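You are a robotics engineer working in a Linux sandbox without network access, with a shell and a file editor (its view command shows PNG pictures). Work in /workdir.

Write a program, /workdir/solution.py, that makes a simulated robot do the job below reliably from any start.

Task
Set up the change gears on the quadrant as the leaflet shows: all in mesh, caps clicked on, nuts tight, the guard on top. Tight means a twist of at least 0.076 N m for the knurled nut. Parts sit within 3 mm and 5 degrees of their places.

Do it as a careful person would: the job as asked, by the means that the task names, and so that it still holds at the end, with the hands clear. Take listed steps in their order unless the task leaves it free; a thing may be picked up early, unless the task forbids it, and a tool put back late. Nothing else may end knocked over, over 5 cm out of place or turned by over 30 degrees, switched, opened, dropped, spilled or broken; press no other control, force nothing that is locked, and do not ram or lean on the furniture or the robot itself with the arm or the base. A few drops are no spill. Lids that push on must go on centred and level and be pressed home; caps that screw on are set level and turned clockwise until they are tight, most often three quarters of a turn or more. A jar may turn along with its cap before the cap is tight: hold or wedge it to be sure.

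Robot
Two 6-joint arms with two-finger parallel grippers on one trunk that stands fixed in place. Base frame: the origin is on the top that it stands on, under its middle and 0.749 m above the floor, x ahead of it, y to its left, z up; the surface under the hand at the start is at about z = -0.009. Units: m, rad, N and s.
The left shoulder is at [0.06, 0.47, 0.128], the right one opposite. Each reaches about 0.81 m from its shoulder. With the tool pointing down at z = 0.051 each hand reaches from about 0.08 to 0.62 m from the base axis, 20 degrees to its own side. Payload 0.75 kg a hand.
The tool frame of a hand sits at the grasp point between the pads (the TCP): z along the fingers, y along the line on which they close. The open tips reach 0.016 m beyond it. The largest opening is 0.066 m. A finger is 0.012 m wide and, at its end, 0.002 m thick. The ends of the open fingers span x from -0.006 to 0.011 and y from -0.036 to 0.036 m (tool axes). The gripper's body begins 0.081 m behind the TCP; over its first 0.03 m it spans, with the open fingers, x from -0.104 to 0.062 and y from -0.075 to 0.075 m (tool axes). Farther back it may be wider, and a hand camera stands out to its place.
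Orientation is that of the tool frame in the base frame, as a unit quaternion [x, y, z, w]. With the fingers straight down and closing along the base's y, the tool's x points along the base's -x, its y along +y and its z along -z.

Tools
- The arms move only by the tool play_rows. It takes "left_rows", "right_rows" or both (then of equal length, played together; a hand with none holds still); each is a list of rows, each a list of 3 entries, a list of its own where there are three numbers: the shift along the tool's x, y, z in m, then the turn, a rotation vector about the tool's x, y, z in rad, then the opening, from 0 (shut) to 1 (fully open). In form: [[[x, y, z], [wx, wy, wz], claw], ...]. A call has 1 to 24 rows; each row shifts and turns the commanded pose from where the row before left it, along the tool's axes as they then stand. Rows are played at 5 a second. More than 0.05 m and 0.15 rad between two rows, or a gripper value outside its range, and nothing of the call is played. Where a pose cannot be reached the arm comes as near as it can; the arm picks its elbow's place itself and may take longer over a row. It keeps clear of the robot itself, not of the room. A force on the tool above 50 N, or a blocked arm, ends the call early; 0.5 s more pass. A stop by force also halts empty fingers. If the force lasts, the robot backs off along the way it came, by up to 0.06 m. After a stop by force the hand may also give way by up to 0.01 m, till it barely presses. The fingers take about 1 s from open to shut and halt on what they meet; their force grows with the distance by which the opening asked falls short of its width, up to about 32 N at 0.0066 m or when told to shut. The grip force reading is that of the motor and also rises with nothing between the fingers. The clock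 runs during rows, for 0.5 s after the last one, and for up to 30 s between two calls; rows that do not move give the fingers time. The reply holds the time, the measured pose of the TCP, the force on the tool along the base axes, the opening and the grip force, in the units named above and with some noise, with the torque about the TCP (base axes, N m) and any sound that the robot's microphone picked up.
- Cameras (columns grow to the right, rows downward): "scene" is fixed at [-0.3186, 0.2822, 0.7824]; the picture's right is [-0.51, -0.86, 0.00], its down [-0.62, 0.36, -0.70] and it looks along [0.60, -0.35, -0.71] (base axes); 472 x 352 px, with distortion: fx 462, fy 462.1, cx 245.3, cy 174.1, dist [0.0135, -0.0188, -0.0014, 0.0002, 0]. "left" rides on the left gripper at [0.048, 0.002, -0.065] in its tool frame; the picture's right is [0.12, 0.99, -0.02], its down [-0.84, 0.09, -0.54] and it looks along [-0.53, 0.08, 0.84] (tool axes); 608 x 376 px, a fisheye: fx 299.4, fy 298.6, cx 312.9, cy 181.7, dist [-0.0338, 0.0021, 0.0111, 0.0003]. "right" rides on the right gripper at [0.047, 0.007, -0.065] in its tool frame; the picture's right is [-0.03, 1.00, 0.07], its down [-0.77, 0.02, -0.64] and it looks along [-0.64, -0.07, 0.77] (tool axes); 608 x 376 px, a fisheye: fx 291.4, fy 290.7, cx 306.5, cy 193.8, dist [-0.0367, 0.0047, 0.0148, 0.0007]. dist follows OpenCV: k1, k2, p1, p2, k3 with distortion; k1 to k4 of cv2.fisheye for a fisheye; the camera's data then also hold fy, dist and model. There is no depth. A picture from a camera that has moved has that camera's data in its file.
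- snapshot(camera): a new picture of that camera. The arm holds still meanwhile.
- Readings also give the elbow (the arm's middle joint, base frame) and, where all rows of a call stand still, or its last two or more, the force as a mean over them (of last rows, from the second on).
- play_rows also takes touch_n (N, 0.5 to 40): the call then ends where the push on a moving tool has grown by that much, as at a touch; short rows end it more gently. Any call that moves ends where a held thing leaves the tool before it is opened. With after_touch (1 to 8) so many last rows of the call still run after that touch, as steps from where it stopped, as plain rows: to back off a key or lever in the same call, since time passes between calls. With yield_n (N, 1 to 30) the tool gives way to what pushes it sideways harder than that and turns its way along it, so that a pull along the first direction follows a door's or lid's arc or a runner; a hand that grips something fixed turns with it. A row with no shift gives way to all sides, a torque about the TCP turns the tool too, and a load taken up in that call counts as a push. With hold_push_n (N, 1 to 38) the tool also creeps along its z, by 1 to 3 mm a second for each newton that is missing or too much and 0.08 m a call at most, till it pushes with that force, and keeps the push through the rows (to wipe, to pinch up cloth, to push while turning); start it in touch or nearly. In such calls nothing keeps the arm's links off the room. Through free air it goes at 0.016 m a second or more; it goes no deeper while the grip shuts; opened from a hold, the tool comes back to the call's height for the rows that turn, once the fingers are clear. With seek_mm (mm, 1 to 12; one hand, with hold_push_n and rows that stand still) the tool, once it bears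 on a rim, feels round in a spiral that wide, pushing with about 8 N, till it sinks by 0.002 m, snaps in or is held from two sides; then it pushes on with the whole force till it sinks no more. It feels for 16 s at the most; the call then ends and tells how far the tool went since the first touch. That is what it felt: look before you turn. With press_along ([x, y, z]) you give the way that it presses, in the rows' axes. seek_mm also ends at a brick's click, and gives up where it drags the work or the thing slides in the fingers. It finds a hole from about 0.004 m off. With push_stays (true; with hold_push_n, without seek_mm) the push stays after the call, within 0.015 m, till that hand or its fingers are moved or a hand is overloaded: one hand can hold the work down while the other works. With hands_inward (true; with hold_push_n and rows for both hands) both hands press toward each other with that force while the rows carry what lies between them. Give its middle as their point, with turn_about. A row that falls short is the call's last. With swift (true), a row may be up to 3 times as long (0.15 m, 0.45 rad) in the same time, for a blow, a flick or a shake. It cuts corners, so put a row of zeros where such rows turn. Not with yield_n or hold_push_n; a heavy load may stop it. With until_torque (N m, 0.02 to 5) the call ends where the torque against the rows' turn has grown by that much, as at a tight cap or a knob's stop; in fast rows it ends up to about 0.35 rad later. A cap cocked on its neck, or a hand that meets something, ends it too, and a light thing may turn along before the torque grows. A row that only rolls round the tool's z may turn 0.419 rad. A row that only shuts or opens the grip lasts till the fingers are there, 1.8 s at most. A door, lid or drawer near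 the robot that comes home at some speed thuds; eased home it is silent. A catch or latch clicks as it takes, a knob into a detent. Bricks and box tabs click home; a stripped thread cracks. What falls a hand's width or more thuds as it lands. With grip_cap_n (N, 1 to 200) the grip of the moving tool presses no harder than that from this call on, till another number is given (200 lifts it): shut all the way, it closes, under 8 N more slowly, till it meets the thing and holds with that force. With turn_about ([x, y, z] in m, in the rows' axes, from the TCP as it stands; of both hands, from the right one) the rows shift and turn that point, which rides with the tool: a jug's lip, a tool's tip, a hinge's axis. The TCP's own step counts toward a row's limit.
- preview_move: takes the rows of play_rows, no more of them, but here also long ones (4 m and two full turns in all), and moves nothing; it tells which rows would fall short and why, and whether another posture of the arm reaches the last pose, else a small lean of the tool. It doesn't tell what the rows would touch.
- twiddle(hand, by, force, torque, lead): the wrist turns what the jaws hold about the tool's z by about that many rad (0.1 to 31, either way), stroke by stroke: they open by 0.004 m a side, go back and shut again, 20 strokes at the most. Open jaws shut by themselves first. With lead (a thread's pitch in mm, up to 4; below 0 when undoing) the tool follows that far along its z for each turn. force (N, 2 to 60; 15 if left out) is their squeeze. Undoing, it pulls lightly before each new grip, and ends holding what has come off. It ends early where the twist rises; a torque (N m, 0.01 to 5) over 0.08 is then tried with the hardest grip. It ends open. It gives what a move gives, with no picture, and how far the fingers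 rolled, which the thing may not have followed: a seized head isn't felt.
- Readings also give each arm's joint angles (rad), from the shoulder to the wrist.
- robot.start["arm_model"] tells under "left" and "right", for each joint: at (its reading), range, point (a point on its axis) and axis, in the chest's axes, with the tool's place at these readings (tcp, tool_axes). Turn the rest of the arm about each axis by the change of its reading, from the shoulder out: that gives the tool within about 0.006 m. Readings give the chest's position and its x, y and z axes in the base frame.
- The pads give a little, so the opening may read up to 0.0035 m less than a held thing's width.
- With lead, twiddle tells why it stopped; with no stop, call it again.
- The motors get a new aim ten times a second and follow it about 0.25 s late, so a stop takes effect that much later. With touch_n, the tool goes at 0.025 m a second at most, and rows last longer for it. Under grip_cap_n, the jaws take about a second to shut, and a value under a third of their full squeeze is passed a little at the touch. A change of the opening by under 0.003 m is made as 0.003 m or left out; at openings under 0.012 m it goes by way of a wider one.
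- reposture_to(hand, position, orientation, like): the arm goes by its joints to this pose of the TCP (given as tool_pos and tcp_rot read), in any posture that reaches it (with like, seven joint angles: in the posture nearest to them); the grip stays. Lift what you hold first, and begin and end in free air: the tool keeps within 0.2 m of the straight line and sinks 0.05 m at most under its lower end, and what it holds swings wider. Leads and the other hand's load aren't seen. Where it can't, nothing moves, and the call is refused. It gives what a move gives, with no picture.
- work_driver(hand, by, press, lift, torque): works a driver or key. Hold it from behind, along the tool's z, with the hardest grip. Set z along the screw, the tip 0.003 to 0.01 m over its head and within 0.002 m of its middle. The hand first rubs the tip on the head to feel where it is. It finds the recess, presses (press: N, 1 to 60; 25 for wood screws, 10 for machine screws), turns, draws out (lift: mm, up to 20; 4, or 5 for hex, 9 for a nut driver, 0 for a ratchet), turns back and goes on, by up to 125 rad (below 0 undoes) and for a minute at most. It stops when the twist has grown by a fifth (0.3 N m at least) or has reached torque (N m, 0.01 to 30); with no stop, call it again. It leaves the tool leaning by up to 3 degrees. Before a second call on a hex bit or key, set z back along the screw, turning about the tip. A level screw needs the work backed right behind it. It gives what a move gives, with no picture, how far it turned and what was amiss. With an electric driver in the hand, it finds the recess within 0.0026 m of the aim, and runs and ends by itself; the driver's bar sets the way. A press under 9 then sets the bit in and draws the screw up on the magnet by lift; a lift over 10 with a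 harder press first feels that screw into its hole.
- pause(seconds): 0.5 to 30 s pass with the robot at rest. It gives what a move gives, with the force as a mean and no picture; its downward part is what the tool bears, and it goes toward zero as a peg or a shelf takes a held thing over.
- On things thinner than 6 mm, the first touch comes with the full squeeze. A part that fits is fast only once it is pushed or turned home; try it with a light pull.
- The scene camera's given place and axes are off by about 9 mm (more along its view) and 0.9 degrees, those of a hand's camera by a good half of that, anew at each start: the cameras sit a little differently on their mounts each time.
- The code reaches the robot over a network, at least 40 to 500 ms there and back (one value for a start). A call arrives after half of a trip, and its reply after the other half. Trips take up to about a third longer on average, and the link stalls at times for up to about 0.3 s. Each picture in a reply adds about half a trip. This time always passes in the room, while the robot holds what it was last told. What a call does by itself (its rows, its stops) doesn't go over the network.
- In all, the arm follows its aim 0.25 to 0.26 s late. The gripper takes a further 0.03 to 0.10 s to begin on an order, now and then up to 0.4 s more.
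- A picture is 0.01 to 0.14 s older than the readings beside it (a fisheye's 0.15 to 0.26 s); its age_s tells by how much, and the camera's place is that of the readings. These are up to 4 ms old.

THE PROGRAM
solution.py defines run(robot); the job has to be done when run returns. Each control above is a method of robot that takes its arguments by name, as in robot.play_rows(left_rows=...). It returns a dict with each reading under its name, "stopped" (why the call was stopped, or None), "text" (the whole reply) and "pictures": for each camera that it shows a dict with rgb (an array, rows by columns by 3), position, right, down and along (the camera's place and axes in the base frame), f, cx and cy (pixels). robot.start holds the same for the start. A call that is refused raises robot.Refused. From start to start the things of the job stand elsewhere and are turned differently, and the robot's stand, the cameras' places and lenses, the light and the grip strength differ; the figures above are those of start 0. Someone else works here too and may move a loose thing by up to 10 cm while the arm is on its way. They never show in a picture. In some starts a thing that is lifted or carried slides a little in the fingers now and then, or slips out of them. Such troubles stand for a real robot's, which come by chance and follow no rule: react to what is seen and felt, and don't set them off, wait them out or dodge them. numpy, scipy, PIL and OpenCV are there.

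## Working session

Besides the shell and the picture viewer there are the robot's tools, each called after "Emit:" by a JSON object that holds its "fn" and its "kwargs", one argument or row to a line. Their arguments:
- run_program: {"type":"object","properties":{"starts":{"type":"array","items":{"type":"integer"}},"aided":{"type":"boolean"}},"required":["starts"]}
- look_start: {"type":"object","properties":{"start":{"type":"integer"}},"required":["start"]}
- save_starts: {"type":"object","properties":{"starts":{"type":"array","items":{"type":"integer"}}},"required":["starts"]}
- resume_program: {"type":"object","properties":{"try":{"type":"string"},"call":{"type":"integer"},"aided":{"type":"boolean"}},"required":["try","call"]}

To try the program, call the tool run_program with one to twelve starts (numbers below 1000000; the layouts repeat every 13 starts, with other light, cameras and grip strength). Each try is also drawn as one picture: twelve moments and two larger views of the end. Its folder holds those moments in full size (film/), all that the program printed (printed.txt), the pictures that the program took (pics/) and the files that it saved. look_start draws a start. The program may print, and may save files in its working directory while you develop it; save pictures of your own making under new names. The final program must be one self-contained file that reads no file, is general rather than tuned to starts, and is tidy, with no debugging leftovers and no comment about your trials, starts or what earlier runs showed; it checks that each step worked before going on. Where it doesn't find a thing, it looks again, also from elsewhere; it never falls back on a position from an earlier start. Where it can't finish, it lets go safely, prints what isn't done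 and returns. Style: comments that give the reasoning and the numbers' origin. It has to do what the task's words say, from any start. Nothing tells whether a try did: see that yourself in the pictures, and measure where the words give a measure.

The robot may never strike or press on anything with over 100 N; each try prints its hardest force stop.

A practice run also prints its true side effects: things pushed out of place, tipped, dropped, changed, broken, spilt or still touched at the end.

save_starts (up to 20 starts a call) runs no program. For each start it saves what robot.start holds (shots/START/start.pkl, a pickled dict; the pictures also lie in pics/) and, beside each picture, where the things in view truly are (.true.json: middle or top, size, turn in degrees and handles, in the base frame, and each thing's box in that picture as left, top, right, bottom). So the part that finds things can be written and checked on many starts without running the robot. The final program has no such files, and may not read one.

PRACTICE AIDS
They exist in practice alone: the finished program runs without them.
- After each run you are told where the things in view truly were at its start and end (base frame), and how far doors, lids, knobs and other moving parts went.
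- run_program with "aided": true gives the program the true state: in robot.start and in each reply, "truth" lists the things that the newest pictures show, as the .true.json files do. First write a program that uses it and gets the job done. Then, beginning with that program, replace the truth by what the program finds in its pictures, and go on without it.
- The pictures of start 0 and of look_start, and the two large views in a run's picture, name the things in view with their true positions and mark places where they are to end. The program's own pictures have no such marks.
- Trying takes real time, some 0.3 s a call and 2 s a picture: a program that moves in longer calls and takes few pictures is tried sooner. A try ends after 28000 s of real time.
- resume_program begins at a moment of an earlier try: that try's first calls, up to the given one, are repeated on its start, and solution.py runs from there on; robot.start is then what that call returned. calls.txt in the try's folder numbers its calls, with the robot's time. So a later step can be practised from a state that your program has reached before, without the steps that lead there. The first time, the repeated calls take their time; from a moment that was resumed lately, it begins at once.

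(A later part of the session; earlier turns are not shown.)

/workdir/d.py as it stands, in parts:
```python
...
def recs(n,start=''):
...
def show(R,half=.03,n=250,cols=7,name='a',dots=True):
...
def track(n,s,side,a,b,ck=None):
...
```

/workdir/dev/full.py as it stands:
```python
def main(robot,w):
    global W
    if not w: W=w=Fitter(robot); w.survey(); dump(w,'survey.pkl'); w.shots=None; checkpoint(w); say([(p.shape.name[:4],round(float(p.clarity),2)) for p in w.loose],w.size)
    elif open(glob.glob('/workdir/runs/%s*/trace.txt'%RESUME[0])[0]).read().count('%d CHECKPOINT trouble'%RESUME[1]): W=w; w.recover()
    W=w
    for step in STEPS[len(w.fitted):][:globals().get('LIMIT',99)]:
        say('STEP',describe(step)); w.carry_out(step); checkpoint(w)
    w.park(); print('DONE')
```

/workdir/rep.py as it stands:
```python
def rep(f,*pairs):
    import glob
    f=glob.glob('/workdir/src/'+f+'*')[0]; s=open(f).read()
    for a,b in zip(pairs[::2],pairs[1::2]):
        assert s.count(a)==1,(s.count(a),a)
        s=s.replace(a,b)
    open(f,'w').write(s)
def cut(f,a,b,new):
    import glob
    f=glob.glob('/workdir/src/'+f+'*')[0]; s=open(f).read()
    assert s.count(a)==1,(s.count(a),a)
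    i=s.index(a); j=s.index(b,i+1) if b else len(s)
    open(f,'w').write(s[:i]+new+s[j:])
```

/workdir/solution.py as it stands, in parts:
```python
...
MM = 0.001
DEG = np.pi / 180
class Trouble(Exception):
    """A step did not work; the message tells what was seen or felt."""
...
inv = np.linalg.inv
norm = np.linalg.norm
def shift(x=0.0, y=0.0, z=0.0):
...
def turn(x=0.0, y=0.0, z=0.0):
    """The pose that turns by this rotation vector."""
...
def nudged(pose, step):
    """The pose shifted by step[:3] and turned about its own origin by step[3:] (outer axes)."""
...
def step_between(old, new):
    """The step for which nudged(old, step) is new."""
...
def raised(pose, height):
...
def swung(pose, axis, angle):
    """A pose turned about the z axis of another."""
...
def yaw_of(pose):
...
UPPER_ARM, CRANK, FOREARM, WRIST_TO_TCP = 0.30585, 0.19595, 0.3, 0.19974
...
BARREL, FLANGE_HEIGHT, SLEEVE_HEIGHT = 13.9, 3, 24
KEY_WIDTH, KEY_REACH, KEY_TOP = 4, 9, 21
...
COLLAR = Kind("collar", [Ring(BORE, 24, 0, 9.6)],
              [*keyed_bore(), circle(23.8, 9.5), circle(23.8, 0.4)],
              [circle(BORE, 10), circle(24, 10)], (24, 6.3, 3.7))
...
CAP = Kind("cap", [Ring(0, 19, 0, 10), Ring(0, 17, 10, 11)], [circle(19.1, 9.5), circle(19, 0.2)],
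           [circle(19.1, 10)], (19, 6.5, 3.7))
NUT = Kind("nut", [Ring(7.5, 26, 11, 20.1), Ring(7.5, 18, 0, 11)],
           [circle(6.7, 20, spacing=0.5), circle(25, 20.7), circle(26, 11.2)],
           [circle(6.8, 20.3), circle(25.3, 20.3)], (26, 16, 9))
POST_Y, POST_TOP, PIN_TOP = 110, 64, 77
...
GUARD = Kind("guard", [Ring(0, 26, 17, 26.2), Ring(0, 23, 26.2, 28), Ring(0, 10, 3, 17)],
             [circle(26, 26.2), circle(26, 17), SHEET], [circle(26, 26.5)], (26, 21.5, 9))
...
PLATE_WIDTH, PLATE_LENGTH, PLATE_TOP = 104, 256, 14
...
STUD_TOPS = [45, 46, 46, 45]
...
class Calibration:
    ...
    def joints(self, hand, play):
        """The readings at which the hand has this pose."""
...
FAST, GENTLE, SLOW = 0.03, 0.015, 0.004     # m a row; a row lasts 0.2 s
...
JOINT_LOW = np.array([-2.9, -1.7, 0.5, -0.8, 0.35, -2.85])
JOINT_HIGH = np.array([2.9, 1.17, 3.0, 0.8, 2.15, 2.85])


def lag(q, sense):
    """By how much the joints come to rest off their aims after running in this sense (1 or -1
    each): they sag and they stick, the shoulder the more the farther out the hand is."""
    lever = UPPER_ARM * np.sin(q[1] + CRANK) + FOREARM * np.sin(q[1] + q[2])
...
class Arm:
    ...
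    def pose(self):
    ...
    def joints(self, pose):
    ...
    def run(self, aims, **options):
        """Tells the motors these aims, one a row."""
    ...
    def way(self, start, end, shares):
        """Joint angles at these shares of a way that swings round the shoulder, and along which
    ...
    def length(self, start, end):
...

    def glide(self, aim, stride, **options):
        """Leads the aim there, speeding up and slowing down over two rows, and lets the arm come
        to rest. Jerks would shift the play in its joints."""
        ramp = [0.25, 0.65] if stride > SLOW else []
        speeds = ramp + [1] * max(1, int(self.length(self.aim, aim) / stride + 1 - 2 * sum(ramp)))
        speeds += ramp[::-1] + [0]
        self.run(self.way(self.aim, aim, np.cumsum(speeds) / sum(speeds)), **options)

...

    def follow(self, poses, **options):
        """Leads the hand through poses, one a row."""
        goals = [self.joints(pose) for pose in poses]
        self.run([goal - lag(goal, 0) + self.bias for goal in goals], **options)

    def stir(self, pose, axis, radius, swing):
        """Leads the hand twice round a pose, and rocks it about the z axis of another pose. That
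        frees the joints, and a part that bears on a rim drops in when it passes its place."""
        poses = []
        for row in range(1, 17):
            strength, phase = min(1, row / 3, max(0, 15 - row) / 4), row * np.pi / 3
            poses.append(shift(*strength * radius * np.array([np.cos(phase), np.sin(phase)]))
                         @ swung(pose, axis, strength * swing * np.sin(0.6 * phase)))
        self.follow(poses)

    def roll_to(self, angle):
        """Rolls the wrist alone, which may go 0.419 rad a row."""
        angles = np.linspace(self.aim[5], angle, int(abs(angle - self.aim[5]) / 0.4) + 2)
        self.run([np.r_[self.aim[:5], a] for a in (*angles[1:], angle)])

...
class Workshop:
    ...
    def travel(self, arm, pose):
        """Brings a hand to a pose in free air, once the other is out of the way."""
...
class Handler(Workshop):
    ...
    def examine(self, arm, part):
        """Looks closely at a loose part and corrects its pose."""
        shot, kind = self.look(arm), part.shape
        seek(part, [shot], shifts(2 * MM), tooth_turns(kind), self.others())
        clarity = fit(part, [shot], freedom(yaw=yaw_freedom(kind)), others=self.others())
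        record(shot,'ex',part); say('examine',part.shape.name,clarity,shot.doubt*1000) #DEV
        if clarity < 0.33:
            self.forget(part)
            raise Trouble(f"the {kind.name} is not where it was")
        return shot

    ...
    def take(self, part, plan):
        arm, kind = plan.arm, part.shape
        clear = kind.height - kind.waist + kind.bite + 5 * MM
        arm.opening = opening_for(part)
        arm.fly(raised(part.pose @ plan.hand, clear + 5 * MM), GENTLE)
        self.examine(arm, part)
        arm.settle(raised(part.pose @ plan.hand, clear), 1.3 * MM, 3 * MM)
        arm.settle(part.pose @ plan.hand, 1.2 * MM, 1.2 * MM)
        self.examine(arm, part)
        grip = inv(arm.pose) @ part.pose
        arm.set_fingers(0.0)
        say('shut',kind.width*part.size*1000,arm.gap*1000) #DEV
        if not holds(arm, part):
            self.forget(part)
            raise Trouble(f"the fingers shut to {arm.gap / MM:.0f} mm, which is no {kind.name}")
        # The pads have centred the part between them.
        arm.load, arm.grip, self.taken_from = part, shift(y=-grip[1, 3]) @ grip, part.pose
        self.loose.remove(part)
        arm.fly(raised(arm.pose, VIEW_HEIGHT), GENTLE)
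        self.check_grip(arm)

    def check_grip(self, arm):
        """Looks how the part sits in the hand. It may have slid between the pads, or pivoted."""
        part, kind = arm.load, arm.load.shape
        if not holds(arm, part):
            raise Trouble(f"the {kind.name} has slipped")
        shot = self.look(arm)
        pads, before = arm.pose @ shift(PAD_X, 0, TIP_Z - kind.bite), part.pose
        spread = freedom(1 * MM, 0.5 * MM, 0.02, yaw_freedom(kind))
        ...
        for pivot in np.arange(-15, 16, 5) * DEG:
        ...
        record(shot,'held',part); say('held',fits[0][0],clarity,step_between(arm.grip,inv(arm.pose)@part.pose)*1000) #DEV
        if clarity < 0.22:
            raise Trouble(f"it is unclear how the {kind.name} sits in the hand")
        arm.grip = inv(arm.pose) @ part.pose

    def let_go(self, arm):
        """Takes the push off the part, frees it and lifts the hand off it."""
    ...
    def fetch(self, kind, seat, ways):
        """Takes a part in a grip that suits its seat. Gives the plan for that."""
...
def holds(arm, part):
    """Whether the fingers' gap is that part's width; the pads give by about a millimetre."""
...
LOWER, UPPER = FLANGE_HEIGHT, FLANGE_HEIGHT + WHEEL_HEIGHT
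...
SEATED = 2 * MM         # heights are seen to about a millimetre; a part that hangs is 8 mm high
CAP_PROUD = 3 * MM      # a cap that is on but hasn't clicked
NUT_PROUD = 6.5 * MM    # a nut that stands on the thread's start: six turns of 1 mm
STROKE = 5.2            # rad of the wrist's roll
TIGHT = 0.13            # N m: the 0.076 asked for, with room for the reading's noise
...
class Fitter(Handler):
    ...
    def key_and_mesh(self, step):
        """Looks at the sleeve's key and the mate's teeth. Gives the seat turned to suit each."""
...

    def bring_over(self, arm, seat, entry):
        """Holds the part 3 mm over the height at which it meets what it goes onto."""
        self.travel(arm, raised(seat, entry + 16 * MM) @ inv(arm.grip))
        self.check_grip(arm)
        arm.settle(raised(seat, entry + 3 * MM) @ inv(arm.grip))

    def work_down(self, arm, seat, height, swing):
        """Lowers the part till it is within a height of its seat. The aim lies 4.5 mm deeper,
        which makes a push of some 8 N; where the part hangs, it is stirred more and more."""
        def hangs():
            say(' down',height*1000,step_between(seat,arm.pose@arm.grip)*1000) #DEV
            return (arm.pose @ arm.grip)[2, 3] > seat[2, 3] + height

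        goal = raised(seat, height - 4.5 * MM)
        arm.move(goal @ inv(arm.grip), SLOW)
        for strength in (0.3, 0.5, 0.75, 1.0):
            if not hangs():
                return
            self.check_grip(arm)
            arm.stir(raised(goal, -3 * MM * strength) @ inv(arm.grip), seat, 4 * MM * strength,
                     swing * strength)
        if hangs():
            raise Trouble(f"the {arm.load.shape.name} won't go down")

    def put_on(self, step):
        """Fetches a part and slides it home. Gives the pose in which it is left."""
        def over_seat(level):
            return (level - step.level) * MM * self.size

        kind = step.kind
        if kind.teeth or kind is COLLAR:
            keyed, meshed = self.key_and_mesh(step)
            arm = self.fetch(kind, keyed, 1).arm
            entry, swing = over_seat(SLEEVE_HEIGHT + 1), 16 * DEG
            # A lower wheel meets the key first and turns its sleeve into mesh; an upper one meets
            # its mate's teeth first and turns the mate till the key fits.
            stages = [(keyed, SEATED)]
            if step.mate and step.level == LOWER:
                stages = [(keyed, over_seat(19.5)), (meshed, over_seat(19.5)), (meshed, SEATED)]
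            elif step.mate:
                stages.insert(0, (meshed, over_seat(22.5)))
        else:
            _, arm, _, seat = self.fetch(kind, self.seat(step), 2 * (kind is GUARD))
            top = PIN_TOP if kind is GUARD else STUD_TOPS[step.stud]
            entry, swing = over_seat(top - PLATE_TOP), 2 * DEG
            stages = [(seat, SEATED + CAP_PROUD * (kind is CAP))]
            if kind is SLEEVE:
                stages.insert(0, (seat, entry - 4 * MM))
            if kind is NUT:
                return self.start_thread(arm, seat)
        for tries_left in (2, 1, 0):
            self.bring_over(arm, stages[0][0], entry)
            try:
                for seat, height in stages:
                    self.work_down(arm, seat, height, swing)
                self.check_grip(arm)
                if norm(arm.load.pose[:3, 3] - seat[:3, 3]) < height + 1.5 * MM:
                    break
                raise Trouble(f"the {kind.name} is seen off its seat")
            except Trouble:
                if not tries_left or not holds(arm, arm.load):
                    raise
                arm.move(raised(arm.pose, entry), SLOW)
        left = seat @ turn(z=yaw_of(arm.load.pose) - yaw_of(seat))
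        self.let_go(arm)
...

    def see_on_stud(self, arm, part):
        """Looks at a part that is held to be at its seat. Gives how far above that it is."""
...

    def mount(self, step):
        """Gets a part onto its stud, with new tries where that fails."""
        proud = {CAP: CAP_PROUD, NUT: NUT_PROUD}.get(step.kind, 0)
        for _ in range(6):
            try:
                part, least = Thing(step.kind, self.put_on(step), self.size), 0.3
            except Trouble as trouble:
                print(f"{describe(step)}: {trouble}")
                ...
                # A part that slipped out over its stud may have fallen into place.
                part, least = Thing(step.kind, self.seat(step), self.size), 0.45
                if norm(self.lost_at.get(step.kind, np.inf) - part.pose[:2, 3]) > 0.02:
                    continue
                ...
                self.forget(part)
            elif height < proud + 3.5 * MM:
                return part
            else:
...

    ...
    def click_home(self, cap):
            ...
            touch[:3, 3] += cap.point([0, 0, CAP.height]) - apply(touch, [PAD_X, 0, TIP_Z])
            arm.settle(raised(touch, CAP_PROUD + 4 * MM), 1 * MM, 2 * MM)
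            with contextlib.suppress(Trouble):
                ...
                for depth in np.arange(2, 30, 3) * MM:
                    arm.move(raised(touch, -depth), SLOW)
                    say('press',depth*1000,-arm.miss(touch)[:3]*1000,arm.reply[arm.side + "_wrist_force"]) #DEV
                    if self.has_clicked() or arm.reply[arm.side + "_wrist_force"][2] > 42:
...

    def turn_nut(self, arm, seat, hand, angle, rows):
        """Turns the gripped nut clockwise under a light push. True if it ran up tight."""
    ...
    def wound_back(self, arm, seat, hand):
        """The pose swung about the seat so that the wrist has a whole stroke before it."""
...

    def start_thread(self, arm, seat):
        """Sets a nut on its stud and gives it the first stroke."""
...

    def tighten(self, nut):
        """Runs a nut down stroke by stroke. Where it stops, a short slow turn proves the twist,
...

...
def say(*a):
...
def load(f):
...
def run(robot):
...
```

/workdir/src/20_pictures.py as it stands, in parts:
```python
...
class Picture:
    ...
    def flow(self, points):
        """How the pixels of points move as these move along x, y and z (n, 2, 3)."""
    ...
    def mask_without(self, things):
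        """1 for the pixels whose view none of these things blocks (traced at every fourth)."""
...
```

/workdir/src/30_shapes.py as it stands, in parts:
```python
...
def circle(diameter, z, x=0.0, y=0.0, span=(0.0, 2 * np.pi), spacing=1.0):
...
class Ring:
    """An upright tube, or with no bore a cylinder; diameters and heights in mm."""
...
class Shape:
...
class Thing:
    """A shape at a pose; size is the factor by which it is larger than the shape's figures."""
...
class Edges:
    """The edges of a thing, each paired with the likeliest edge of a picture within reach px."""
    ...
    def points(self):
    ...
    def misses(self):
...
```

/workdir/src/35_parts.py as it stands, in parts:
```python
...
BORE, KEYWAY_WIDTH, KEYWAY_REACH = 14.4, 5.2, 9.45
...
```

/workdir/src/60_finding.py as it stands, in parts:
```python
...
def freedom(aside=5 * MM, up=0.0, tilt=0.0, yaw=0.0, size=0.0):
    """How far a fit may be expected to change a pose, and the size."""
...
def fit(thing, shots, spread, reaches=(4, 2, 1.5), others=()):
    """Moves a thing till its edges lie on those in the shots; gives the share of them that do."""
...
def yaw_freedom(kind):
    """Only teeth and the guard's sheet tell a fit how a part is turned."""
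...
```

```bash
cd /workdir && python - <<'E'
from rep import *
rep('70','''JOINT_HIGH = np.array([2.9, 1.17, 3.0, 0.8, 2.15, 2.85])
''','''JOINT_HIGH = np.array([2.9, 1.17, 3.0, 0.8, 2.15, 2.85])
# A joint that turns back sticks for up to 20 mm of the hand's aim. So where it matters, the joints
# always arrive in one sense: that in which they run as the hand comes down, after this run-up.
RUN_UP = np.array([4, 9, 9, 0, -18, 0]) / 1000
ARRIVAL = np.sign(RUN_UP)
''')
cut('70','    def glide(','    def follow(','''    def glide(self, start, end, stride):
        """Leads the aim from start to end, speeding up and slowing down over two rows, and lets
        the arm come to rest. Jerks would shift the play in its joints."""
        ramp = [0.25, 0.65] if stride > SLOW else []
        speeds = ramp + [1] * max(1, int(self.length(start, end) / stride + 1 - 2 * sum(ramp)))
        speeds += ramp[::-1] + [0]
        lead_in = np.linspace(self.aim, start, int(self.length(self.aim, start) / GENTLE + 1.9))
        self.run([*lead_in[1:], *self.way(start, end, np.cumsum(speeds) / sum(speeds))])

    def aim_for(self, q, sense):
        return q - lag(q, sense) + self.bias

    def drive(self, goal, stride):
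        """Moves the joints. Each aim first takes up its joint's friction, so all start together."""
        sense = np.clip((goal - self.q) / 0.004, -1, 1)
        self.glide(self.aim_for(self.q, sense), self.aim_for(goal, sense), stride)

    def move(self, pose, stride=FAST):
        """Moves the hand to a pose of the bench frame, or as near as what it touches lets it."""
        self.drive(self.joints(pose), stride)

    def lower(self, pose):
        """Goes on down to a pose from where the hand has settled."""
        self.glide(self.aim, self.aim_for(self.joints(pose), ARRIVAL), SLOW)

    def learn(self, pose):
        """Makes up in the next moves for what the hand, in free air, has ended off this pose.
        Turns under a degree are left: the robot follows such small ones only by jumps."""
        miss = step_between(self.pose, pose)
        miss[3:] *= norm(miss[3:]) > 1 * DEG
        self.bias = np.clip(self.bias + self.joints(nudged(pose, miss)) - self.joints(pose),
                            -0.05, 0.05)
        return miss

    def fly(self, pose, stride=FAST):
        self.move(pose, stride)
        self.learn(pose)

    def settle(self, pose, aside=0.5 * MM, up=1.2 * MM, tries=5):
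        """Comes down to a pose in free air, and again while the hand ends off it."""
        bias, goal = self.bias, self.joints(pose)
        for count in range(tries):
            if count or np.any((goal - self.q) * ARRIVAL < abs(RUN_UP) / 4):
                self.drive(goal - RUN_UP, SLOW)
            self.lower(pose)
            miss = self.learn(pose)
            say('  settle',count,miss*1000) #DEV
            if norm(miss[:2]) < aside and abs(miss[2]) < up and not miss[3:].any():
                break
            if count and norm(miss[:3]) > 5 * MM:
                self.bias = bias
                raise Trouble(f"the {self.side} hand stays {norm(miss[:3]) / MM:.0f} mm off its aim")

''')
cut('70','    def follow(','    def roll_to(','''    def follow(self, poses, **options):
        """Leads the settled hand through poses, one a row."""
        self.run([self.aim_for(self.joints(pose), ARRIVAL) for pose in poses], **options)

    def stir(self, pose, axis, radius, swing):
        """Leads the hand twice round a pose, and rocks it about the z axis of another pose, so that
        a part that bears on a rim drops in as it passes its place. The wrist does the circling,
        as it sticks least."""
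        poses, wrist = [], shift(z=-WRIST_TO_TCP)
        for row in range(1, 23):
            strength, phase = min(1, row / 8, max(0, 21 - row) / 4), row * np.pi / 3.5
            lean = turn(*strength * radius / WRIST_TO_TCP * np.array([np.cos(phase), np.sin(phase)]))
            poses.append(swung(pose, axis, strength * swing * np.sin(0.45 * phase))
                         @ wrist @ lean @ inv(wrist))
        self.follow(poses)

''')
rep('90','''        arm.fly(raised(part.pose @ plan.hand, clear + 5 * MM), GENTLE)
        self.examine(arm, part)
        arm.settle(raised(part.pose @ plan.hand, clear), 1.3 * MM, 3 * MM)
        arm.settle(part.pose @ plan.hand, 1.2 * MM, 1.2 * MM)
        self.examine(arm, part)
''','''        arm.fly(raised(part.pose @ plan.hand, clear + 8 * MM), GENTLE)
        self.examine(arm, part)
        arm.settle(raised(part.pose @ plan.hand, clear), 2 * MM, 3 * MM)
        for height in (4 * MM, 0.0):
            arm.lower(raised(part.pose @ plan.hand, height))
            m=arm.learn(raised(part.pose @ plan.hand, height))
            say('  low',m*1000) #DEV
        self.examine(arm, part)
''','''clear = kind.height - kind.waist + kind.bite + 5 * MM''','''clear = kind.height - kind.waist + kind.bite + 4 * MM''',
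'''        if clarity < 0.22:
''','''        if clarity < 0.33:
''')
cut('95','    def bring_over(','    def put_on(','''    def bring_over(self, arm, seat, entry):
        """Holds the part just over the height at which it meets what it goes onto."""
        self.travel(arm, raised(seat, entry + 16 * MM) @ inv(arm.grip))
        arm.settle(raised(seat, entry + 9 * MM) @ inv(arm.grip), tries=1)
        self.check_grip(arm)
        arm.settle(raised(seat, entry + HOVER) @ inv(arm.grip))

    def work_down(self, arm, seat, start, end, swing):
        """Lowers the part from one height over its seat to another. Each millimetre by which it
        hangs back makes a push of 1.6 N, and from some 10 N on it pivots in the fingers; so it
        goes in small steps, and is stirred more and more where it hangs."""
        def hangs():
            above = (arm.pose @ arm.grip)[2, 3] - seat[2, 3]
            say(' down',height*1000,step_between(seat,arm.pose@arm.grip)*1000,arm.reply[arm.side + "_wrist_force"][2]) #DEV
            return above > max(height + 2.8 * MM, end + 4.5 * MM * (end < 0))

        for height in np.linspace(start, end, int((start - end) / (2.5 * MM)) + 2)[1:]:
            hand = raised(seat, height) @ inv(arm.grip)
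            arm.lower(hand)
            strengths = [1.0, 0.7, 0.4]
            while hangs():
                if not strengths:
                    raise Trouble(f"the {arm.load.shape.name} won't go down")
                strength = strengths.pop()
                say('STIR',strength) #DEV
                arm.stir(hand, seat, 4 * MM * strength, swing * strength)

''')
cut('95','    def put_on(','    def see_on_stud(','''    def put_on(self, step):
        """Fetches a part and slides it home. Gives the pose in which it is left."""
        def over_seat(level):
            return (level - step.level) * MM * self.size

        kind, proud = step.kind, PROUD.get(step.kind, 0)
        bottom = proud - 2.5 * MM
        if kind.teeth or kind is COLLAR:
            keyed, meshed = self.key_and_mesh(step)
            arm = self.fetch(kind, keyed, 1).arm
            entry, swing = over_seat(SLEEVE_HEIGHT), 16 * DEG
            # A lower wheel meets the key first and turns its sleeve into mesh; an upper one meets
            # its mate's teeth first and turns the mate till the key fits.
            stages = [(keyed, bottom)]
            if step.mate and step.level == LOWER:
                stages = [(keyed, over_seat(KEY_TOP - 5)), (meshed, bottom)]
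            elif step.mate:
                stages.insert(0, (meshed, over_seat(KEY_TOP - 1)))
        else:
            _, arm, _, seat = self.fetch(kind, self.seat(step), 2 * (kind is GUARD))
            if kind is NUT:
                seat = self.wound_back(arm, seat, seat @ inv(arm.grip)) @ arm.grip
            top = PIN_TOP if kind is GUARD else STUD_TOPS[step.stud]
            entry, swing, stages = over_seat(top - PLATE_TOP), 2 * DEG, [(seat, bottom)]
        for tries_left in (2, 1, 0):
            self.bring_over(arm, stages[0][0], entry)
            try:
                start = entry + HOVER
                for seat, end in stages:
                    self.work_down(arm, seat, start, end, proud, swing)
                    start = end
                self.check_grip(arm)
                if norm(arm.load.pose[:3, 3] - raised(seat, proud)[:3, 3]) < 3.5 * MM:
                    break
                raise Trouble(f"the {kind.name} is seen off its seat")
            except Trouble as trouble:
                say('RETRY',trouble) #DEV
                if not tries_left or not holds(arm, arm.load):
                    raise
                arm.move(raised(seat, entry + 10 * MM) @ inv(arm.grip), SLOW)
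                self.check_grip(arm)
        left = seat @ turn(z=yaw_of(arm.load.pose) - yaw_of(seat))
        if kind is NUT:
            self.turn_nut(arm, seat, raised(seat, proud) @ inv(arm.grip), STROKE, 23)
        self.let_go(arm)
        return left

''')
cut('95','    def start_thread(','    def tighten(','')
rep('95','''CAP_PROUD = 3 * MM      # a cap that is on but hasn't clicked
NUT_PROUD = 6.5 * MM    # a nut that stands on the thread's start: six turns of 1 mm
''','''HOVER = 2.5 * MM
# Over its seat stand a cap that hasn't clicked, and a nut on the thread's start (six turns of 1 mm).
PROUD = {CAP: 3 * MM, NUT: 6.5 * MM}
''','''        proud = {CAP: CAP_PROUD, NUT: NUT_PROUD}.get(step.kind, 0)
''','','height < proud + 3.5 * MM:\n                return part','height < PROUD.get(step.kind, 0) + 3.5 * MM:\n                return part',
'CAP_PROUD + 4','PROUD[CAP] + 4','arm.move(raised(touch, -depth), SLOW)','arm.lower(raised(touch, -depth))','-arm.miss(touch)[:3]','step_between(touch,arm.pose)[:3]',
'start, end, swing):','start, end, proud, swing):','end + 4.5 * MM * (end < 0)','proud + SEATED',
'''        for height in np.linspace(start, end, int((start - end) / (2.5 * MM)) + 2)[1:]:''','''        for height in np.linspace(start, end, int((start - end) / (2.5 * MM)) + 2):''',
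'start = entry + HOVER','start = entry - 1 * MM','self.size), 0.3\n','self.size), 0.4\n')
E
./mk dev/full.py 019_start0 255 && python names.py solution.py | grep -v 'unused local' | grep -v PX
```

```text
undefined run W
unused globals {'os', 'run', '_', 'sys'}
unused methods ['__getattr__']
```

Emit:
{"fn": "resume_program", "kwargs": {
  "try": "019_start0",
  "call": 255,
  "aided": true
}}

```text
start 0: the program ran to its end; ended at 1564 s after 667 calls; force stops 1, the hardest at 51 N; side effects: train spacer1 is still touched; picture: runs/022_start0/film.png
truly, at the start (base frame, m): black change wheel middle [0.164, 0.181, -0.004], turned -174.0 degrees; red change wheel middle [0.288, -0.539, -0.004], turned -106.0 degrees; gold change wheel middle [0.168, 0.043, -0.004], turned 132.0 degrees; green change wheel middle [0.258, 0.22, -0.004], turned 56.0 degrees; silver change wheel middle [0.19, 0.266, -0.004], turned 175.0 degrees; blue change wheel middle [0.433, 0.233, -0.004], turned -151.0 degrees; keyed sleeve middle [0.489, -0.334, 0.003], turned -168.0 degrees; keyed sleeve middle [0.508, -0.201, 0.003], turned -52.0 degrees; keyed sleeve middle [0.354, -0.233, 0.003], turned 129.0 degrees; keyed sleeve middle [0.3, -0.202, 0.003], turned 155.0 degrees; spacing collar middle [0.18, -0.077, -0.004], turned -68.0 degrees; spacing collar middle [0.443, 0.152, -0.004], turned -93.0 degrees; gear guard middle [0.437, -0.013, 0.005], turned -101.0 degrees; knurled nut middle [0.321, -0.279, 0.002], turned -13.0 degrees; retaining cap middle [0.156, 0.003, -0.003], turned -156.0 degrees; knurled nut middle [0.365, -0.384, 0.002], turned -61.0 degrees
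truly, at the end (base frame, m): black change wheel middle [0.26, 0.0, 0.014], turned 96.0 degrees; red change wheel middle [0.28, -0.035, 0.014], turned -106.0 degrees; green change wheel middle [0.289, -0.112, 0.014], turned -121.0 degrees; silver change wheel middle [0.28, -0.035, 0.024], turned -114.0 degrees; blue change wheel middle [0.268, -0.076, 0.024], turned -107.0 degrees; keyed sleeve middle [0.29, -0.112, 0.017], turned -122.0 degrees; keyed sleeve middle [0.268, -0.076, 0.017], turned -102.0 degrees; keyed sleeve middle [0.28, -0.035, 0.017], turned -110.0 degrees; spacing collar middle [0.26, 0.0, 0.024], turned 91.0 degrees; spacing collar middle [0.284, -0.081, 0.04], turned -106.0 degrees; gear guard middle [0.437, -0.013, 0.005], turned -101.0 degrees; knurled nut middle [0.321, -0.279, 0.002], turned -13.0 degrees; retaining cap middle [0.156, 0.003, -0.003], turned -156.0 degrees; knurled nut middle [0.365, -0.384, 0.002], turned -61.0 degrees; retaining cap middle [0.123, -0.118, -0.003], turned 172.0 degrees; clipboard middle [0.642, -0.471, -0.001], turned -118.0 degrees
collar on stud 1: the collar won't go down
collar on stud 1: the collar won't go down
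collar on stud 4: the left hand stays 5 mm off its aim
run_path>.Trouble: the left arm halted: stopped in row 7 (left hand): the force on the tool passed its limit at 51 N (the readings are from after the stop); the commanded pose is now the measured one

calls 922 real 1310 cpu 50
```

```bash
cd /workdir && cat > sm <<'E'
#!/usr/bin/env python3
import sys,glob,re
def nums(s): return [float(x) for x in re.findall(r'-?\d+\.?\d*(?:e-?\d+)?',s)]
only='-b' in sys.argv; A=[a for a in sys.argv[1:] if a!='-b']
for d in sorted(glob.glob('/workdir/runs/%03d_start%s'%(int(A[0]),A[1] if len(A)>1 else '*')),key=lambda d:int(d.split('start')[1])):
    print('==',d.split('/')[-1]); S=[]
    for l in open(d+'/trace.txt'):
        p=l.split()
        if len(p)<2 or not p[0].isdigit(): continue
        n,t,r=int(p[0]),p[1],' '.join(p[2:])
        if t=='STEP': S.append(dict(n=n,name=p[2][:4]+p[-1][:1],ev=[],F=0,end=n,bad=0,cl=1))
        if not S: continue
        s=S[-1]; s['end']=n; e=s['ev']
        if t=='PLAN': v=nums(r); e.append('%s%.0f'%('L' if 'left' in r else 'R',v[0])+('/%d'%round(v[1]) if v[1]>1 else ''))
        if t=='key': e.append('k%.0f'%(nums(r)[0]*100))
        if t=='down': v=nums(r); s['F']=max(s['F'],v[-1]); last=v
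        if t in('examine','held'): s['cl']=min(s['cl'],nums(r)[t=='held'])
        if t=='STIR': e.append('S@%.0f'%last[3]); s['bad']=1
        if t in('RETRY','TROUBLE'): e.append('%s%d(%s)'%(t[:2],n,r.replace('the ','')[-28:])); s['bad']=1
        if t=='stud': v=nums(r); e.append('z%.0f'%v[4]+('?%.0f'%(v[1]*100) if v[1]<.48 else ''))
        if t in('stock','NOTE'): e.append('%s%d'%(t,n) if t=='stock' else '<%d %s>'%(n,r)); s['bad']=1
        if t=='!' and 'force on the tool passed' in r: e.append('FORCE%d'%n); s['bad']=1
    for s in S:
        if s['bad'] or not only or s is S[-1]: print(s['n'],s['name'],'n%d F%.0f c%.0f'%(s['end']-s['n'],s['F'],s['cl']*100),*s['ev'])
E
chmod +x sm; ./sm 22; cat > tl <<'E'
#!/bin/bash
# usage: tl run start from to
/workdir/tr $1 $2 | awk -v a=$3 -v b=$4 '$1+0>=a && $1+0<=b' | grep -v preview | cut -c1-${5:-130}
E
chmod +x tl; ./tl 22 0 268 305
```

```text
== 022_start0
255 blac1 n46 F11 c56 k28 L1 z0
301 red2 n51 F9 c63 k27 R1 z1
352 gold3 n50 F9 c54 k27 R2 z0
402 gree4 n54 F13 c68 k28 L4/12 S@21 S@8 z1
456 silv2 n55 F5 c58 k37 L2 S@11 S@11 z0
511 blue3 n58 F7 c72 k9 k23 L2/12 S@5 z1
569 coll1 n291 F14 c51 k18 k10 k30 R1 S@10 S@10 S@10 RE623(collar won't go down) S@10 S@10 S@10 RE645(collar won't go down) S@10 S@8 S@8 S@8 RE671(collar won't go down) TR671(collar won't go down) k1 k17 k9 k7 k15 k25 R1 S@8 S@8 S@8 RE756(collar won't go down) S@11 S@8 S@8 S@8 RE776(collar won't go down) S@10 S@10 S@10 RE800(collar won't go down) TR800(collar won't go down) k20 R2 S@10 S@9 S@5 z2
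860 coll4 n62 F0 c50 k8 k13 k7 k0 k1 k3 L4/12 TR919( hand stays 5 mm off its aim) FORCE922
269 examine black wheel 0.71 0.1
271 settle 0 [-0.23 -0.22 0.05 0. 0. 0.]
272 low [0.45 -0.05 -0.2 0. 0. 0.]
273 low [0.45 -0.41 0.21 0. 0. 0.]
274 examine black wheel 0.63 0.14
275 shut 39.0 37.6
277 held 0.68 0.68 [-0.93 -0.06 0.2 4.08 -4.32 0.39]
282 settle 0 [0.26 0.32 0.36 0. 0. -0.]
283 held 0.6 0.6 [0.34 0.01 -0.32 -1.01 -1.05 2.53]
285 settle 0 [-0.15 -0.18 -0.39 0. 0. -0.]
286 down 20.0 [-0.53 -0.41 19.53 -4.74 -6.46 -3.47] 3.0
287 down 17.75 [-0.35 -0.53 17.77 -5.52 -6.87 -3.35] 3.0
288 down 15.5 [-0.47 -0.38 14.82 -4.71 -6.69 -3.51] 2.5
289 down 13.25 [-0.43 -0.43 12.66 -5.29 -6.9 -3.47] 2.9
290 down 11.0 [-0.27 -0.48 11.01 -4.63 -6.39 -3.15] 3.4
291 down 8.75 [-0.45 -0.01 8.93 -5.06 -6.55 -3.13] 2.9
292 down 6.5 [-0.38 -0.6 7.09 -5.67 -7.09 -3.84] 2.5
293 down 4.25 [-0.15 -0.83 4.49 -6.14 -7.26 -3.65] 2.1
294 down 2.0 [-0.44 -0.22 1.75 -3.76 -6.68 -3.92] 2.8
295 down -0.25 [-0.05 -0.33 0.24 -5.28 -6.69 -3.13] 2.8
296 down -2.5 [0.28 -0.77 0.07 -7.99 -7.16 -2.58] 11.1
297 held 0.56 0.56 [0.21 0.01 -0.18 -0.62 3.68 -0.46]
301 stud 0.64 0.64 [-0.16 -0.38 0.36 0. -0. 0.21]
301 CHECKPOINT t=415
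301 STEP red wheel on stud 2
```

```bash
cd /workdir && ./tl 22 0 569 648 | grep -v -e low -e examine | head -48; ./tl 22 0 860 922 | tail -22; python - <<'E'
exec(open('d.py').read())
R=[r for r in recs(22,0) if 569<r[0]<630 or r[0]>860]
show([r for i,r in enumerate(R) if r[2]!='ex' or R[i-1][2]!='ex'],half=.028,n=270,cols=5)
E
```

```text
569 stud 0.76 0.76 [-0.04 -0.48 0.65 0. 0. 17.85]
569 CHECKPOINT t=858
569 STEP collar on stud 1
573 key 0.18 -76.0
581 key 0.1 -75.0
586 key 0.3 -78.0
587 PLAN collar right 1.39 lean 0.0 [0.18 -0.08] [0.26 -0. 0.03]
591 turn 0.85 -1.0
595 settle 0 [-0.16 -0.03 1.09 0. 0. 0.]
599 shut 24.0 22.8
601 held 0.64 0.64 [-0.25 0.14 -0.46 6.45 -9.23 -0.05]
606 settle 0 [0.53 -0.59 0.36 -0. 0. 0.]
607 held 0.72 0.72 [0.05 0.05 0.13 -6.68 4.36 -0.05]
609 settle 0 [-0.12 0.92 0.06 -0. 0. 0.]
611 settle 1 [0.44 -0.82 -0.02 -0. 0. 0.]
613 settle 2 [-0.55 0.17 -0.47 -0. 0. 0.]
615 settle 3 [0.68 -0.03 1.11 -0. 0. 0.]
617 settle 4 [-0.68 0.1 -0.52 -0. 0. 0.]
618 down 10.0 [-0.1 -0.18 10.26 -0.41 -3.13 -3.24] 3.3
619 down 7.92 [-0.13 0.42 10.28 1.85 -3.87 -2.95] 5.7
620 down 5.83 [-0.14 0.46 10.14 2.31 -4.03 -2.92] 12.9
620 STIR 0.4
621 down 5.83 [-0.43 0.72 9.84 5.97 -6.39 5.8] 13.0
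621 STIR 0.7
622 down 5.83 [-0.46 0.79 9.85 6.42 -5.7 8.85] 11.5
622 STIR 1.0
623 down 5.83 [-0.61 1.14 9.58 9.71 -3.54 5.52] 12.2
623 RETRY the collar won't go down
625 held 0.71 0.71 [0.66 -0.05 -0.79 0.47 62.6 -0.38]
630 settle 0 [1.24 -0.66 0.5 -0. 0. 0.]
631 held 0.72 0.72 [0.03 0.03 -0.02 -0.86 3.05 0.03]
633 settle 0 [0.04 1.05 1.05 0. 0. 0.]
635 settle 1 [-0.85 -0.78 -1.26 -0. 0. 0.]
637 settle 2 [0.82 -0.35 0.16 -0. 0. 0.]
639 settle 3 [0.17 -0.2 -0.36 -0. 0. 0.]
640 down 10.0 [0.13 0.25 10.09 3.16 -2.56 -5.34] 4.0
641 down 7.92 [0.23 0.44 10.1 4.05 -3.23 -4.85] 10.4
642 down 5.83 [0.26 0.5 10.07 4.28 -3.39 -4.84] 14.0
642 STIR 0.4
643 down 5.83 [0.11 0.75 9.63 8.86 -0.79 4.79] 9.1
643 STIR 0.7
644 down 5.83 [0.03 0.92 9.61 8.45 -2.55 2.41] 13.8
644 STIR 1.0
645 down 5.83 [-0.39 1.65 9.16 12.82 -1.1 7.61] 13.1
645 RETRY the collar won't go down
647 held 0.65 0.65 [0.32 -0.15 -0.33 8.37 66.02 -1.37]
882 key 0.0 44.0
887 key 0.01 45.0
893 key 0.03 5.0
896 PLAN collar left 4.0 lean 12.0 [0.45 0.15] [0.29 -0.11 0.03]
899 examine collar 0.75 0.08
899 turn 0.75 0.0
901 examine collar 0.71 0.1
903 settle 0 [-0.36 0.71 0.21 0. 0. -0.]
904 low [0.43 0.06 -0.5 0. 0. -0.]
905 low [1.21 -0.41 -0.09 0. 0. -0.]
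906 examine collar 0.64 0.15
907 shut 24.0 22.8
909 held 0.5 0.5 [-0.54 -0.03 -0.12 7.18 -7.69 -1.49]
914 settle 0 [-1.37 -2.88 8.94 -0. -0. 0.]
915 held 0.61 0.61 [0.2 -0.01 -0.37 3.02 -7.62 -0.62]
917 settle 0 [-0.68 -5.01 2.63 -17.19 -7.94 -5.22]
919 settle 1 [-0.14 -4.77 2.72 -17.88 -5.02 -3.53]
919 TROUBLE the left hand stays 5 mm off its aim
919 CHECKPOINT trouble t=1558
922 ! play_rows stopped in row 7 (left hand): the force on the tool passed its limit at 51 N (the readings are from after the stop
922 self.glide(self.aim_for(self.q, sense), self.aim_for(goal, sense), stride)
922 CHECKPOINT crash t=1564
```

View /workdir/v/a.png

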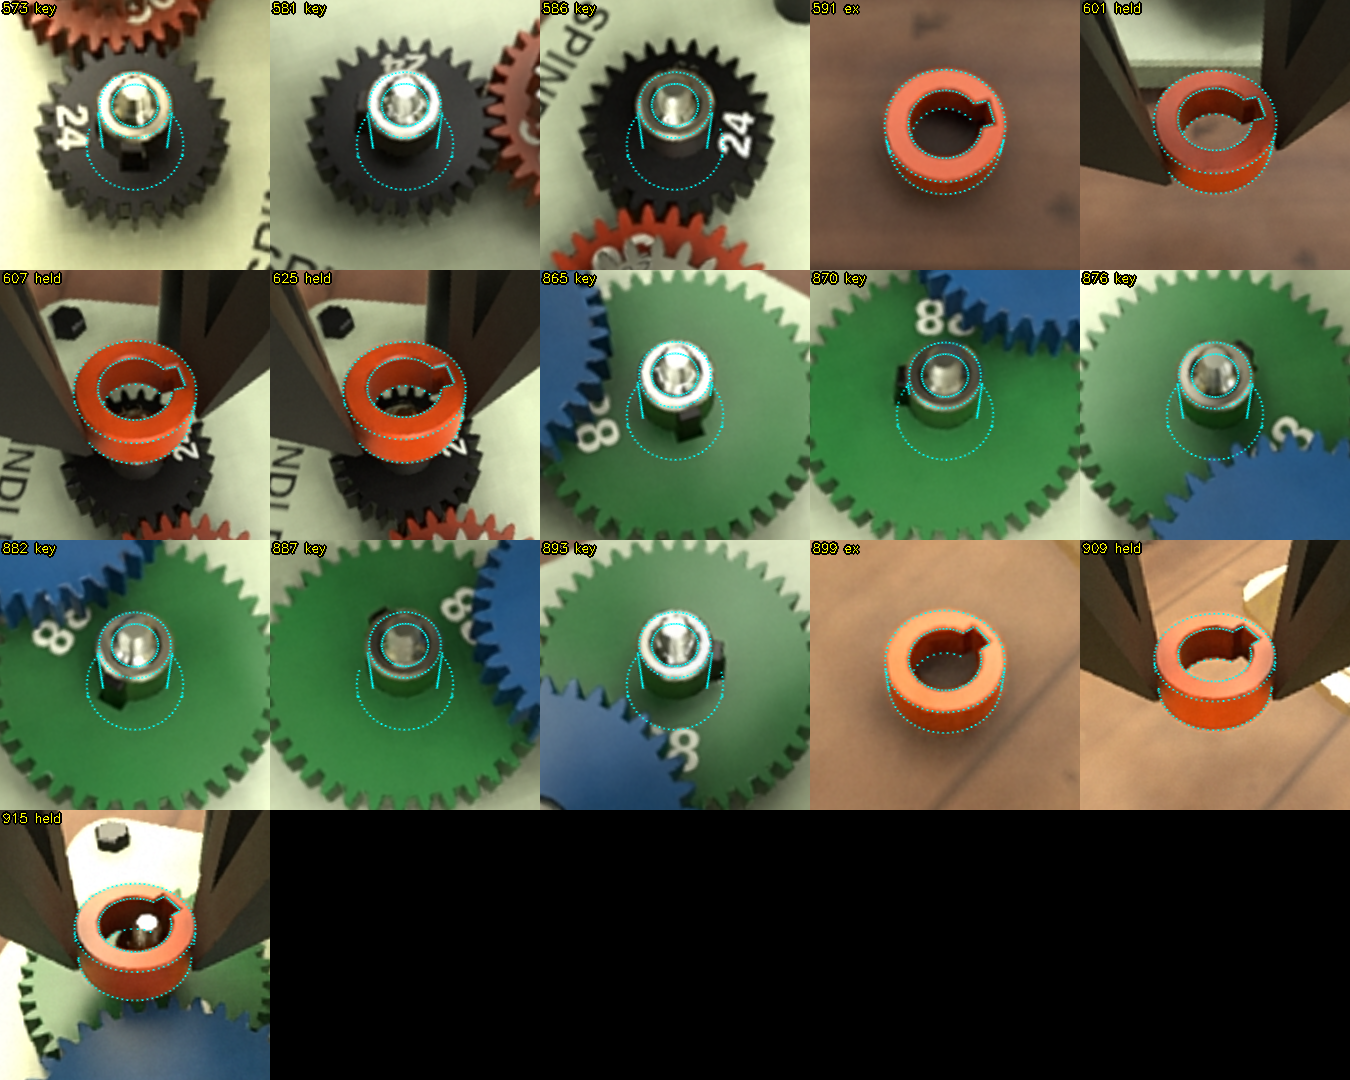

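```bash
cd /workdir && python - <<'E'
exec(open('d.py').read())
np.set_printoptions(precision=1)
for side,a,b in(('left',905,922),('right',602,617)):
  w,arm,R=track(22,0,side,a,b); last=R[0]
  for e in R:
    k,aim,q,f,n=e
    print(k,n,'q',q[[1,2,4]].round(2).tolist(),'dq',(q-last[2])[[0,1,2,3,4]]*1000,'aim-q',(aim-q)[[0,1,2,3,4]]*1000,arm.calibration.hand(q,arm.play)[:3,3]*1000,f[2]); last=e
E
```

```text
905 3 q [0.52, 1.58, 0.84] dq [0. 0. 0. 0. 0.] aim-q [ -1.   14.1  -9.4   4.8 -11.9] [446.3 149.6  19.9] 3.7
907 3 q [0.52, 1.58, 0.84] dq [-0.   0.4  0.2 -0.  -0. ] aim-q [ -1.   13.7  -9.6   4.8 -11.8] [446.3 149.7  19.6] 4.7
908 8 q [0.47, 1.54, 0.95] dq [  1.1 -55.7 -45.2   1.2 104.2] aim-q [ -4.8 -18.7 -18.2   6.   -8.6] [446.1 149.1  57.2] -4.7
910 6 q [0.44, 1.5, 1.02] dq [ -3.8 -28.1 -37.7   9.1  68.2] aim-q [ -1.4 -18.4 -15.9  -1.4 -10.4] [446.7 149.2  80.5] -6.0
911 16 q [1.04, 0.41, 1.51] dq [  512.3   604.6 -1087.1   -34.6   490.4] aim-q [ -2.9  26.8 -65.2   3.3  16.2] [ 290.3 -112.3   77.8] -2.4
912 8 q [1.07, 0.41, 1.53] dq [-0.5 23.9 -6.1  3.5 24.9] aim-q [ -7.1  30.1 -48.7   1.9   7.6] [ 287.9 -107.4   64.1] 5.3
913 7 q [1.04, 0.46, 1.47] dq [ -7.4 -31.   56.8  -6.  -58. ] aim-q [ -6.2  -2.5 -62.4   1.1  16.3] [ 294.7 -109.    66.5] -1.3
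914 9 q [1.05, 0.47, 1.46] dq [  3.8   9.8  10.5  -1.3 -17.4] aim-q [ -0.8  27.6 -63.9   5.4  15.8] [ 293.  -110.6   57.5] 0.3
916 5 q [1.06, 0.45, 1.48] dq [  0.7  11.8 -24.   -2.1  22.8] aim-q [ -2.   36.6 -78.2   0.6  52.1] [ 292.6 -109.5   57.4] -1.9
917 5 q [1.05, 0.47, 1.47] dq [ -0.2  -9.9  20.7   0.7 -14. ] aim-q [  4.4  57.  -75.8   1.6  40.7] [ 292.5 -109.4   57.1] 13.7
918 5 q [1.06, 0.44, 1.49] dq [  1.   13.  -31.3  -0.5  22.3] aim-q [  1.2  25.9 -67.6   0.3  43.4] [ 292.1 -109.6   58.7] -0.3
919 6 q [1.05, 0.47, 1.46] dq [  0.9 -13.8  33.3  -2.5 -23.9] aim-q [  6.7  57.9 -77.9   3.5  41.9] [ 292.  -109.6   57. ] 14.5
920 7 q [1.06, 0.38, 1.61] dq [  0.5  15.1 -88.6   1.2 144.4] aim-q [  -2.2   39.6 -129.8    1.9   53.5] [286.3 -96.2  72.6] -1.7
921 7 q [1.07, 0.39, 1.62] dq [-0.1  1.2  0.9 -0.1 11.3] aim-q [  -2.1   34.3 -142.2    1.    57.7] [285.5 -93.9  71.3] -5.3
922 16 q [0.9, 0.74, 1.41] dq [ -39.9 -166.6  352.6   18.5 -211.4] aim-q [-467.3 -430.6  707.1    2.4 -340.6] [299.4 -74.3  62.8] -1.6
602 6 q [0.29, 1.74, 1.1] dq [0. 0. 0. 0. 0.] aim-q [ -3.3 -28.8  -9.9  -2.   -1.6] [183.6 -76.8  76.9] -5.8
603 18 q [0.61, 1.2, 1.33] dq [ -99.9  326.2 -543.5   -2.6  223.3] aim-q [-5.6 -6.4 -9.8 -2.2 -3. ] [260.4   0.6  78. ] -0.4
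604 7 q [0.61, 1.22, 1.3] dq [  0.1   2.   17.3  -1.6 -26.1] aim-q [-1.9 -1.2 -2.8  1.2 -1.9] [260.7   0.9  72. ] 3.5
605 3 q [0.62, 1.21, 1.31] dq [-0.1  2.8 -3.7 -0.9  6.5] aim-q [ -7.1 -11.3  -6.2   3.3  -3.9] [260.8   0.4  71.6] -0.8
606 5 q [0.63, 1.23, 1.29] dq [  3.    8.6  11.3   0.4 -21.8] aim-q [-1.2 -5.5  3.6  1.  -7.5] [259.5   1.6  64. ] 2.8
608 3 q [0.62, 1.24, 1.28] dq [-5.8 -4.8  9.5  1.1 -7.9] aim-q [ -6.7 -40.4  12.5   3.2 -15.1] [261.7  -0.1  63.7] -1.8
609 7 q [0.62, 1.26, 1.25] dq [  2.1  -1.4  23.4   1.3 -28.3] aim-q [ 0.4 -2.5 -1.9 -0.8 -4.8] [260.1  -0.4  57.7] 3.9
610 5 q [0.62, 1.24, 1.28] dq [ -1.4  -1.7 -19.2  -0.1  25.3] aim-q [ -6.1 -34.4 -11.    0.2  -2.2] [261.1  -0.2  64.1] -6.2
611 8 q [0.62, 1.25, 1.25] dq [  4.9   4.7  13.7  -2.8 -25.4] aim-q [-2.1 -2.7 -1.7  2.1 -2.2] [259.6   1.3  57.7] 3.6
612 5 q [0.61, 1.25, 1.27] dq [-6.5 -8.9 -6.5  3.1 18.3] aim-q [ -6.2 -32.3 -14.4   2.    3.2] [261.7  -0.8  64.1] -5.8
613 8 q [0.62, 1.26, 1.25] dq [  3.5   5.   11.9  -1.8 -21.9] aim-q [-0.5 -0.8 -3.3  0.8 -0.2] [260.5   0.4  58.2] 3.2
614 5 q [0.62, 1.24, 1.27] dq [ -2.   -0.8 -14.9   1.6  22. ] aim-q [ -6.5 -34.1 -10.3   1.3   1.8] [261.2  -0.   62.8] -4.9
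615 8 q [0.62, 1.26, 1.25] dq [  4.4   5.4  12.1  -1.7 -18.4] aim-q [-1.8 -5.1  0.5  0.9 -5.2] [259.3   0.6  56.6] 3.0
616 6 q [0.62, 1.24, 1.28] dq [ -6.5  -5.5 -19.2   2.3  28.9] aim-q [ -5.7 -36.5  -6.5   0.8  -5.1] [262.1  -0.5  64.9] -4.8
617 8 q [0.62, 1.25, 1.25] dq [  4.    3.9  16.2  -2.5 -26.1] aim-q [-0.5 -4.   0.2  1.1 -4.4] [260.7   0.4  58.2] 2.3
```

```bash
cd /workdir && python - <<'E'
exec(open('d.py').read())
R=recs(22,0)+recs(19,0)+recs(19,3)
D=collections.defaultdict(list)
for n,k,tag,x,T in R:
    if tag=='ex':
        t=copy.copy(T[0]); s=t.size; fit(t,[x],freedom(size=.05,yaw=yaw_freedom(t.shape)),(3,2,1.5)); D[t.shape.name].append((t.size/s-1)*100)
for k,v in D.items(): print(k,np.mean(v).round(2),np.std(v).round(2),len(v))
it=[(T[0],x) for n,k,tag,x,T in R if tag=='ex' and T[0].shape is COLLAR]
for t,x in it: x.clear=x.mask_without([x.hand])
for nm,e in [('bore top',circle(14.4,9.6,span=(.5,5.8))),('bore low',circle(14.4,.3,span=(.5,5.8))),('top',circle(23.8,9.5)),('low',circle(23.8,.4))]:
    rows=[];b=[]
    for t,x in it:
        tt=Thing(Shape([Ring(BORE,24,0,9.6,outlined=False)],[e]),t.pose,t.size); E=Edges(x,tt,[x.hand],2.5); P=E.points(); f=(E.normals[:,None]@x.flow(P))[:,0]
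        rad=(P-t.pose[:3,3])*[1,1,0]; rad/=norm(rad,axis=1,keepdims=True); w=E.weight>.5
        rows.append(np.c_[(f*rad).sum(1),f[:,2]][w]); b.append(-E.misses()[w])
    rows=np.vstack(rows);b=np.concatenate(b); s=np.linalg.lstsq(rows,b,rcond=None)[0]; print(nm,len(b),s*1000,np.std(b-rows@s))
show([r for r in R if r[4][0].shape is COLLAR and r[0] in(593,607,860)],half=.017,n=440,cols=3)
E
```

```text
black wheel -0.27 0.27 9
red wheel -0.34 0.1 6
gold wheel -0.3 0.22 6
green wheel -0.28 0.13 6
silver wheel -0.58 0.1 3
blue wheel -0.22 0.13 3
collar 0.14 0.32 12
sleeve -0.62 0.46 27
bore top 456 [0.07 0.14] 0.4909050140771371
bore low 152 [ 0.21 -0.25] 0.43930073842992073
top 897 [-0.11  0.19] 0.6062442904281967
low 396 [-0.01 -0.1 ] 0.34073108456154566
```

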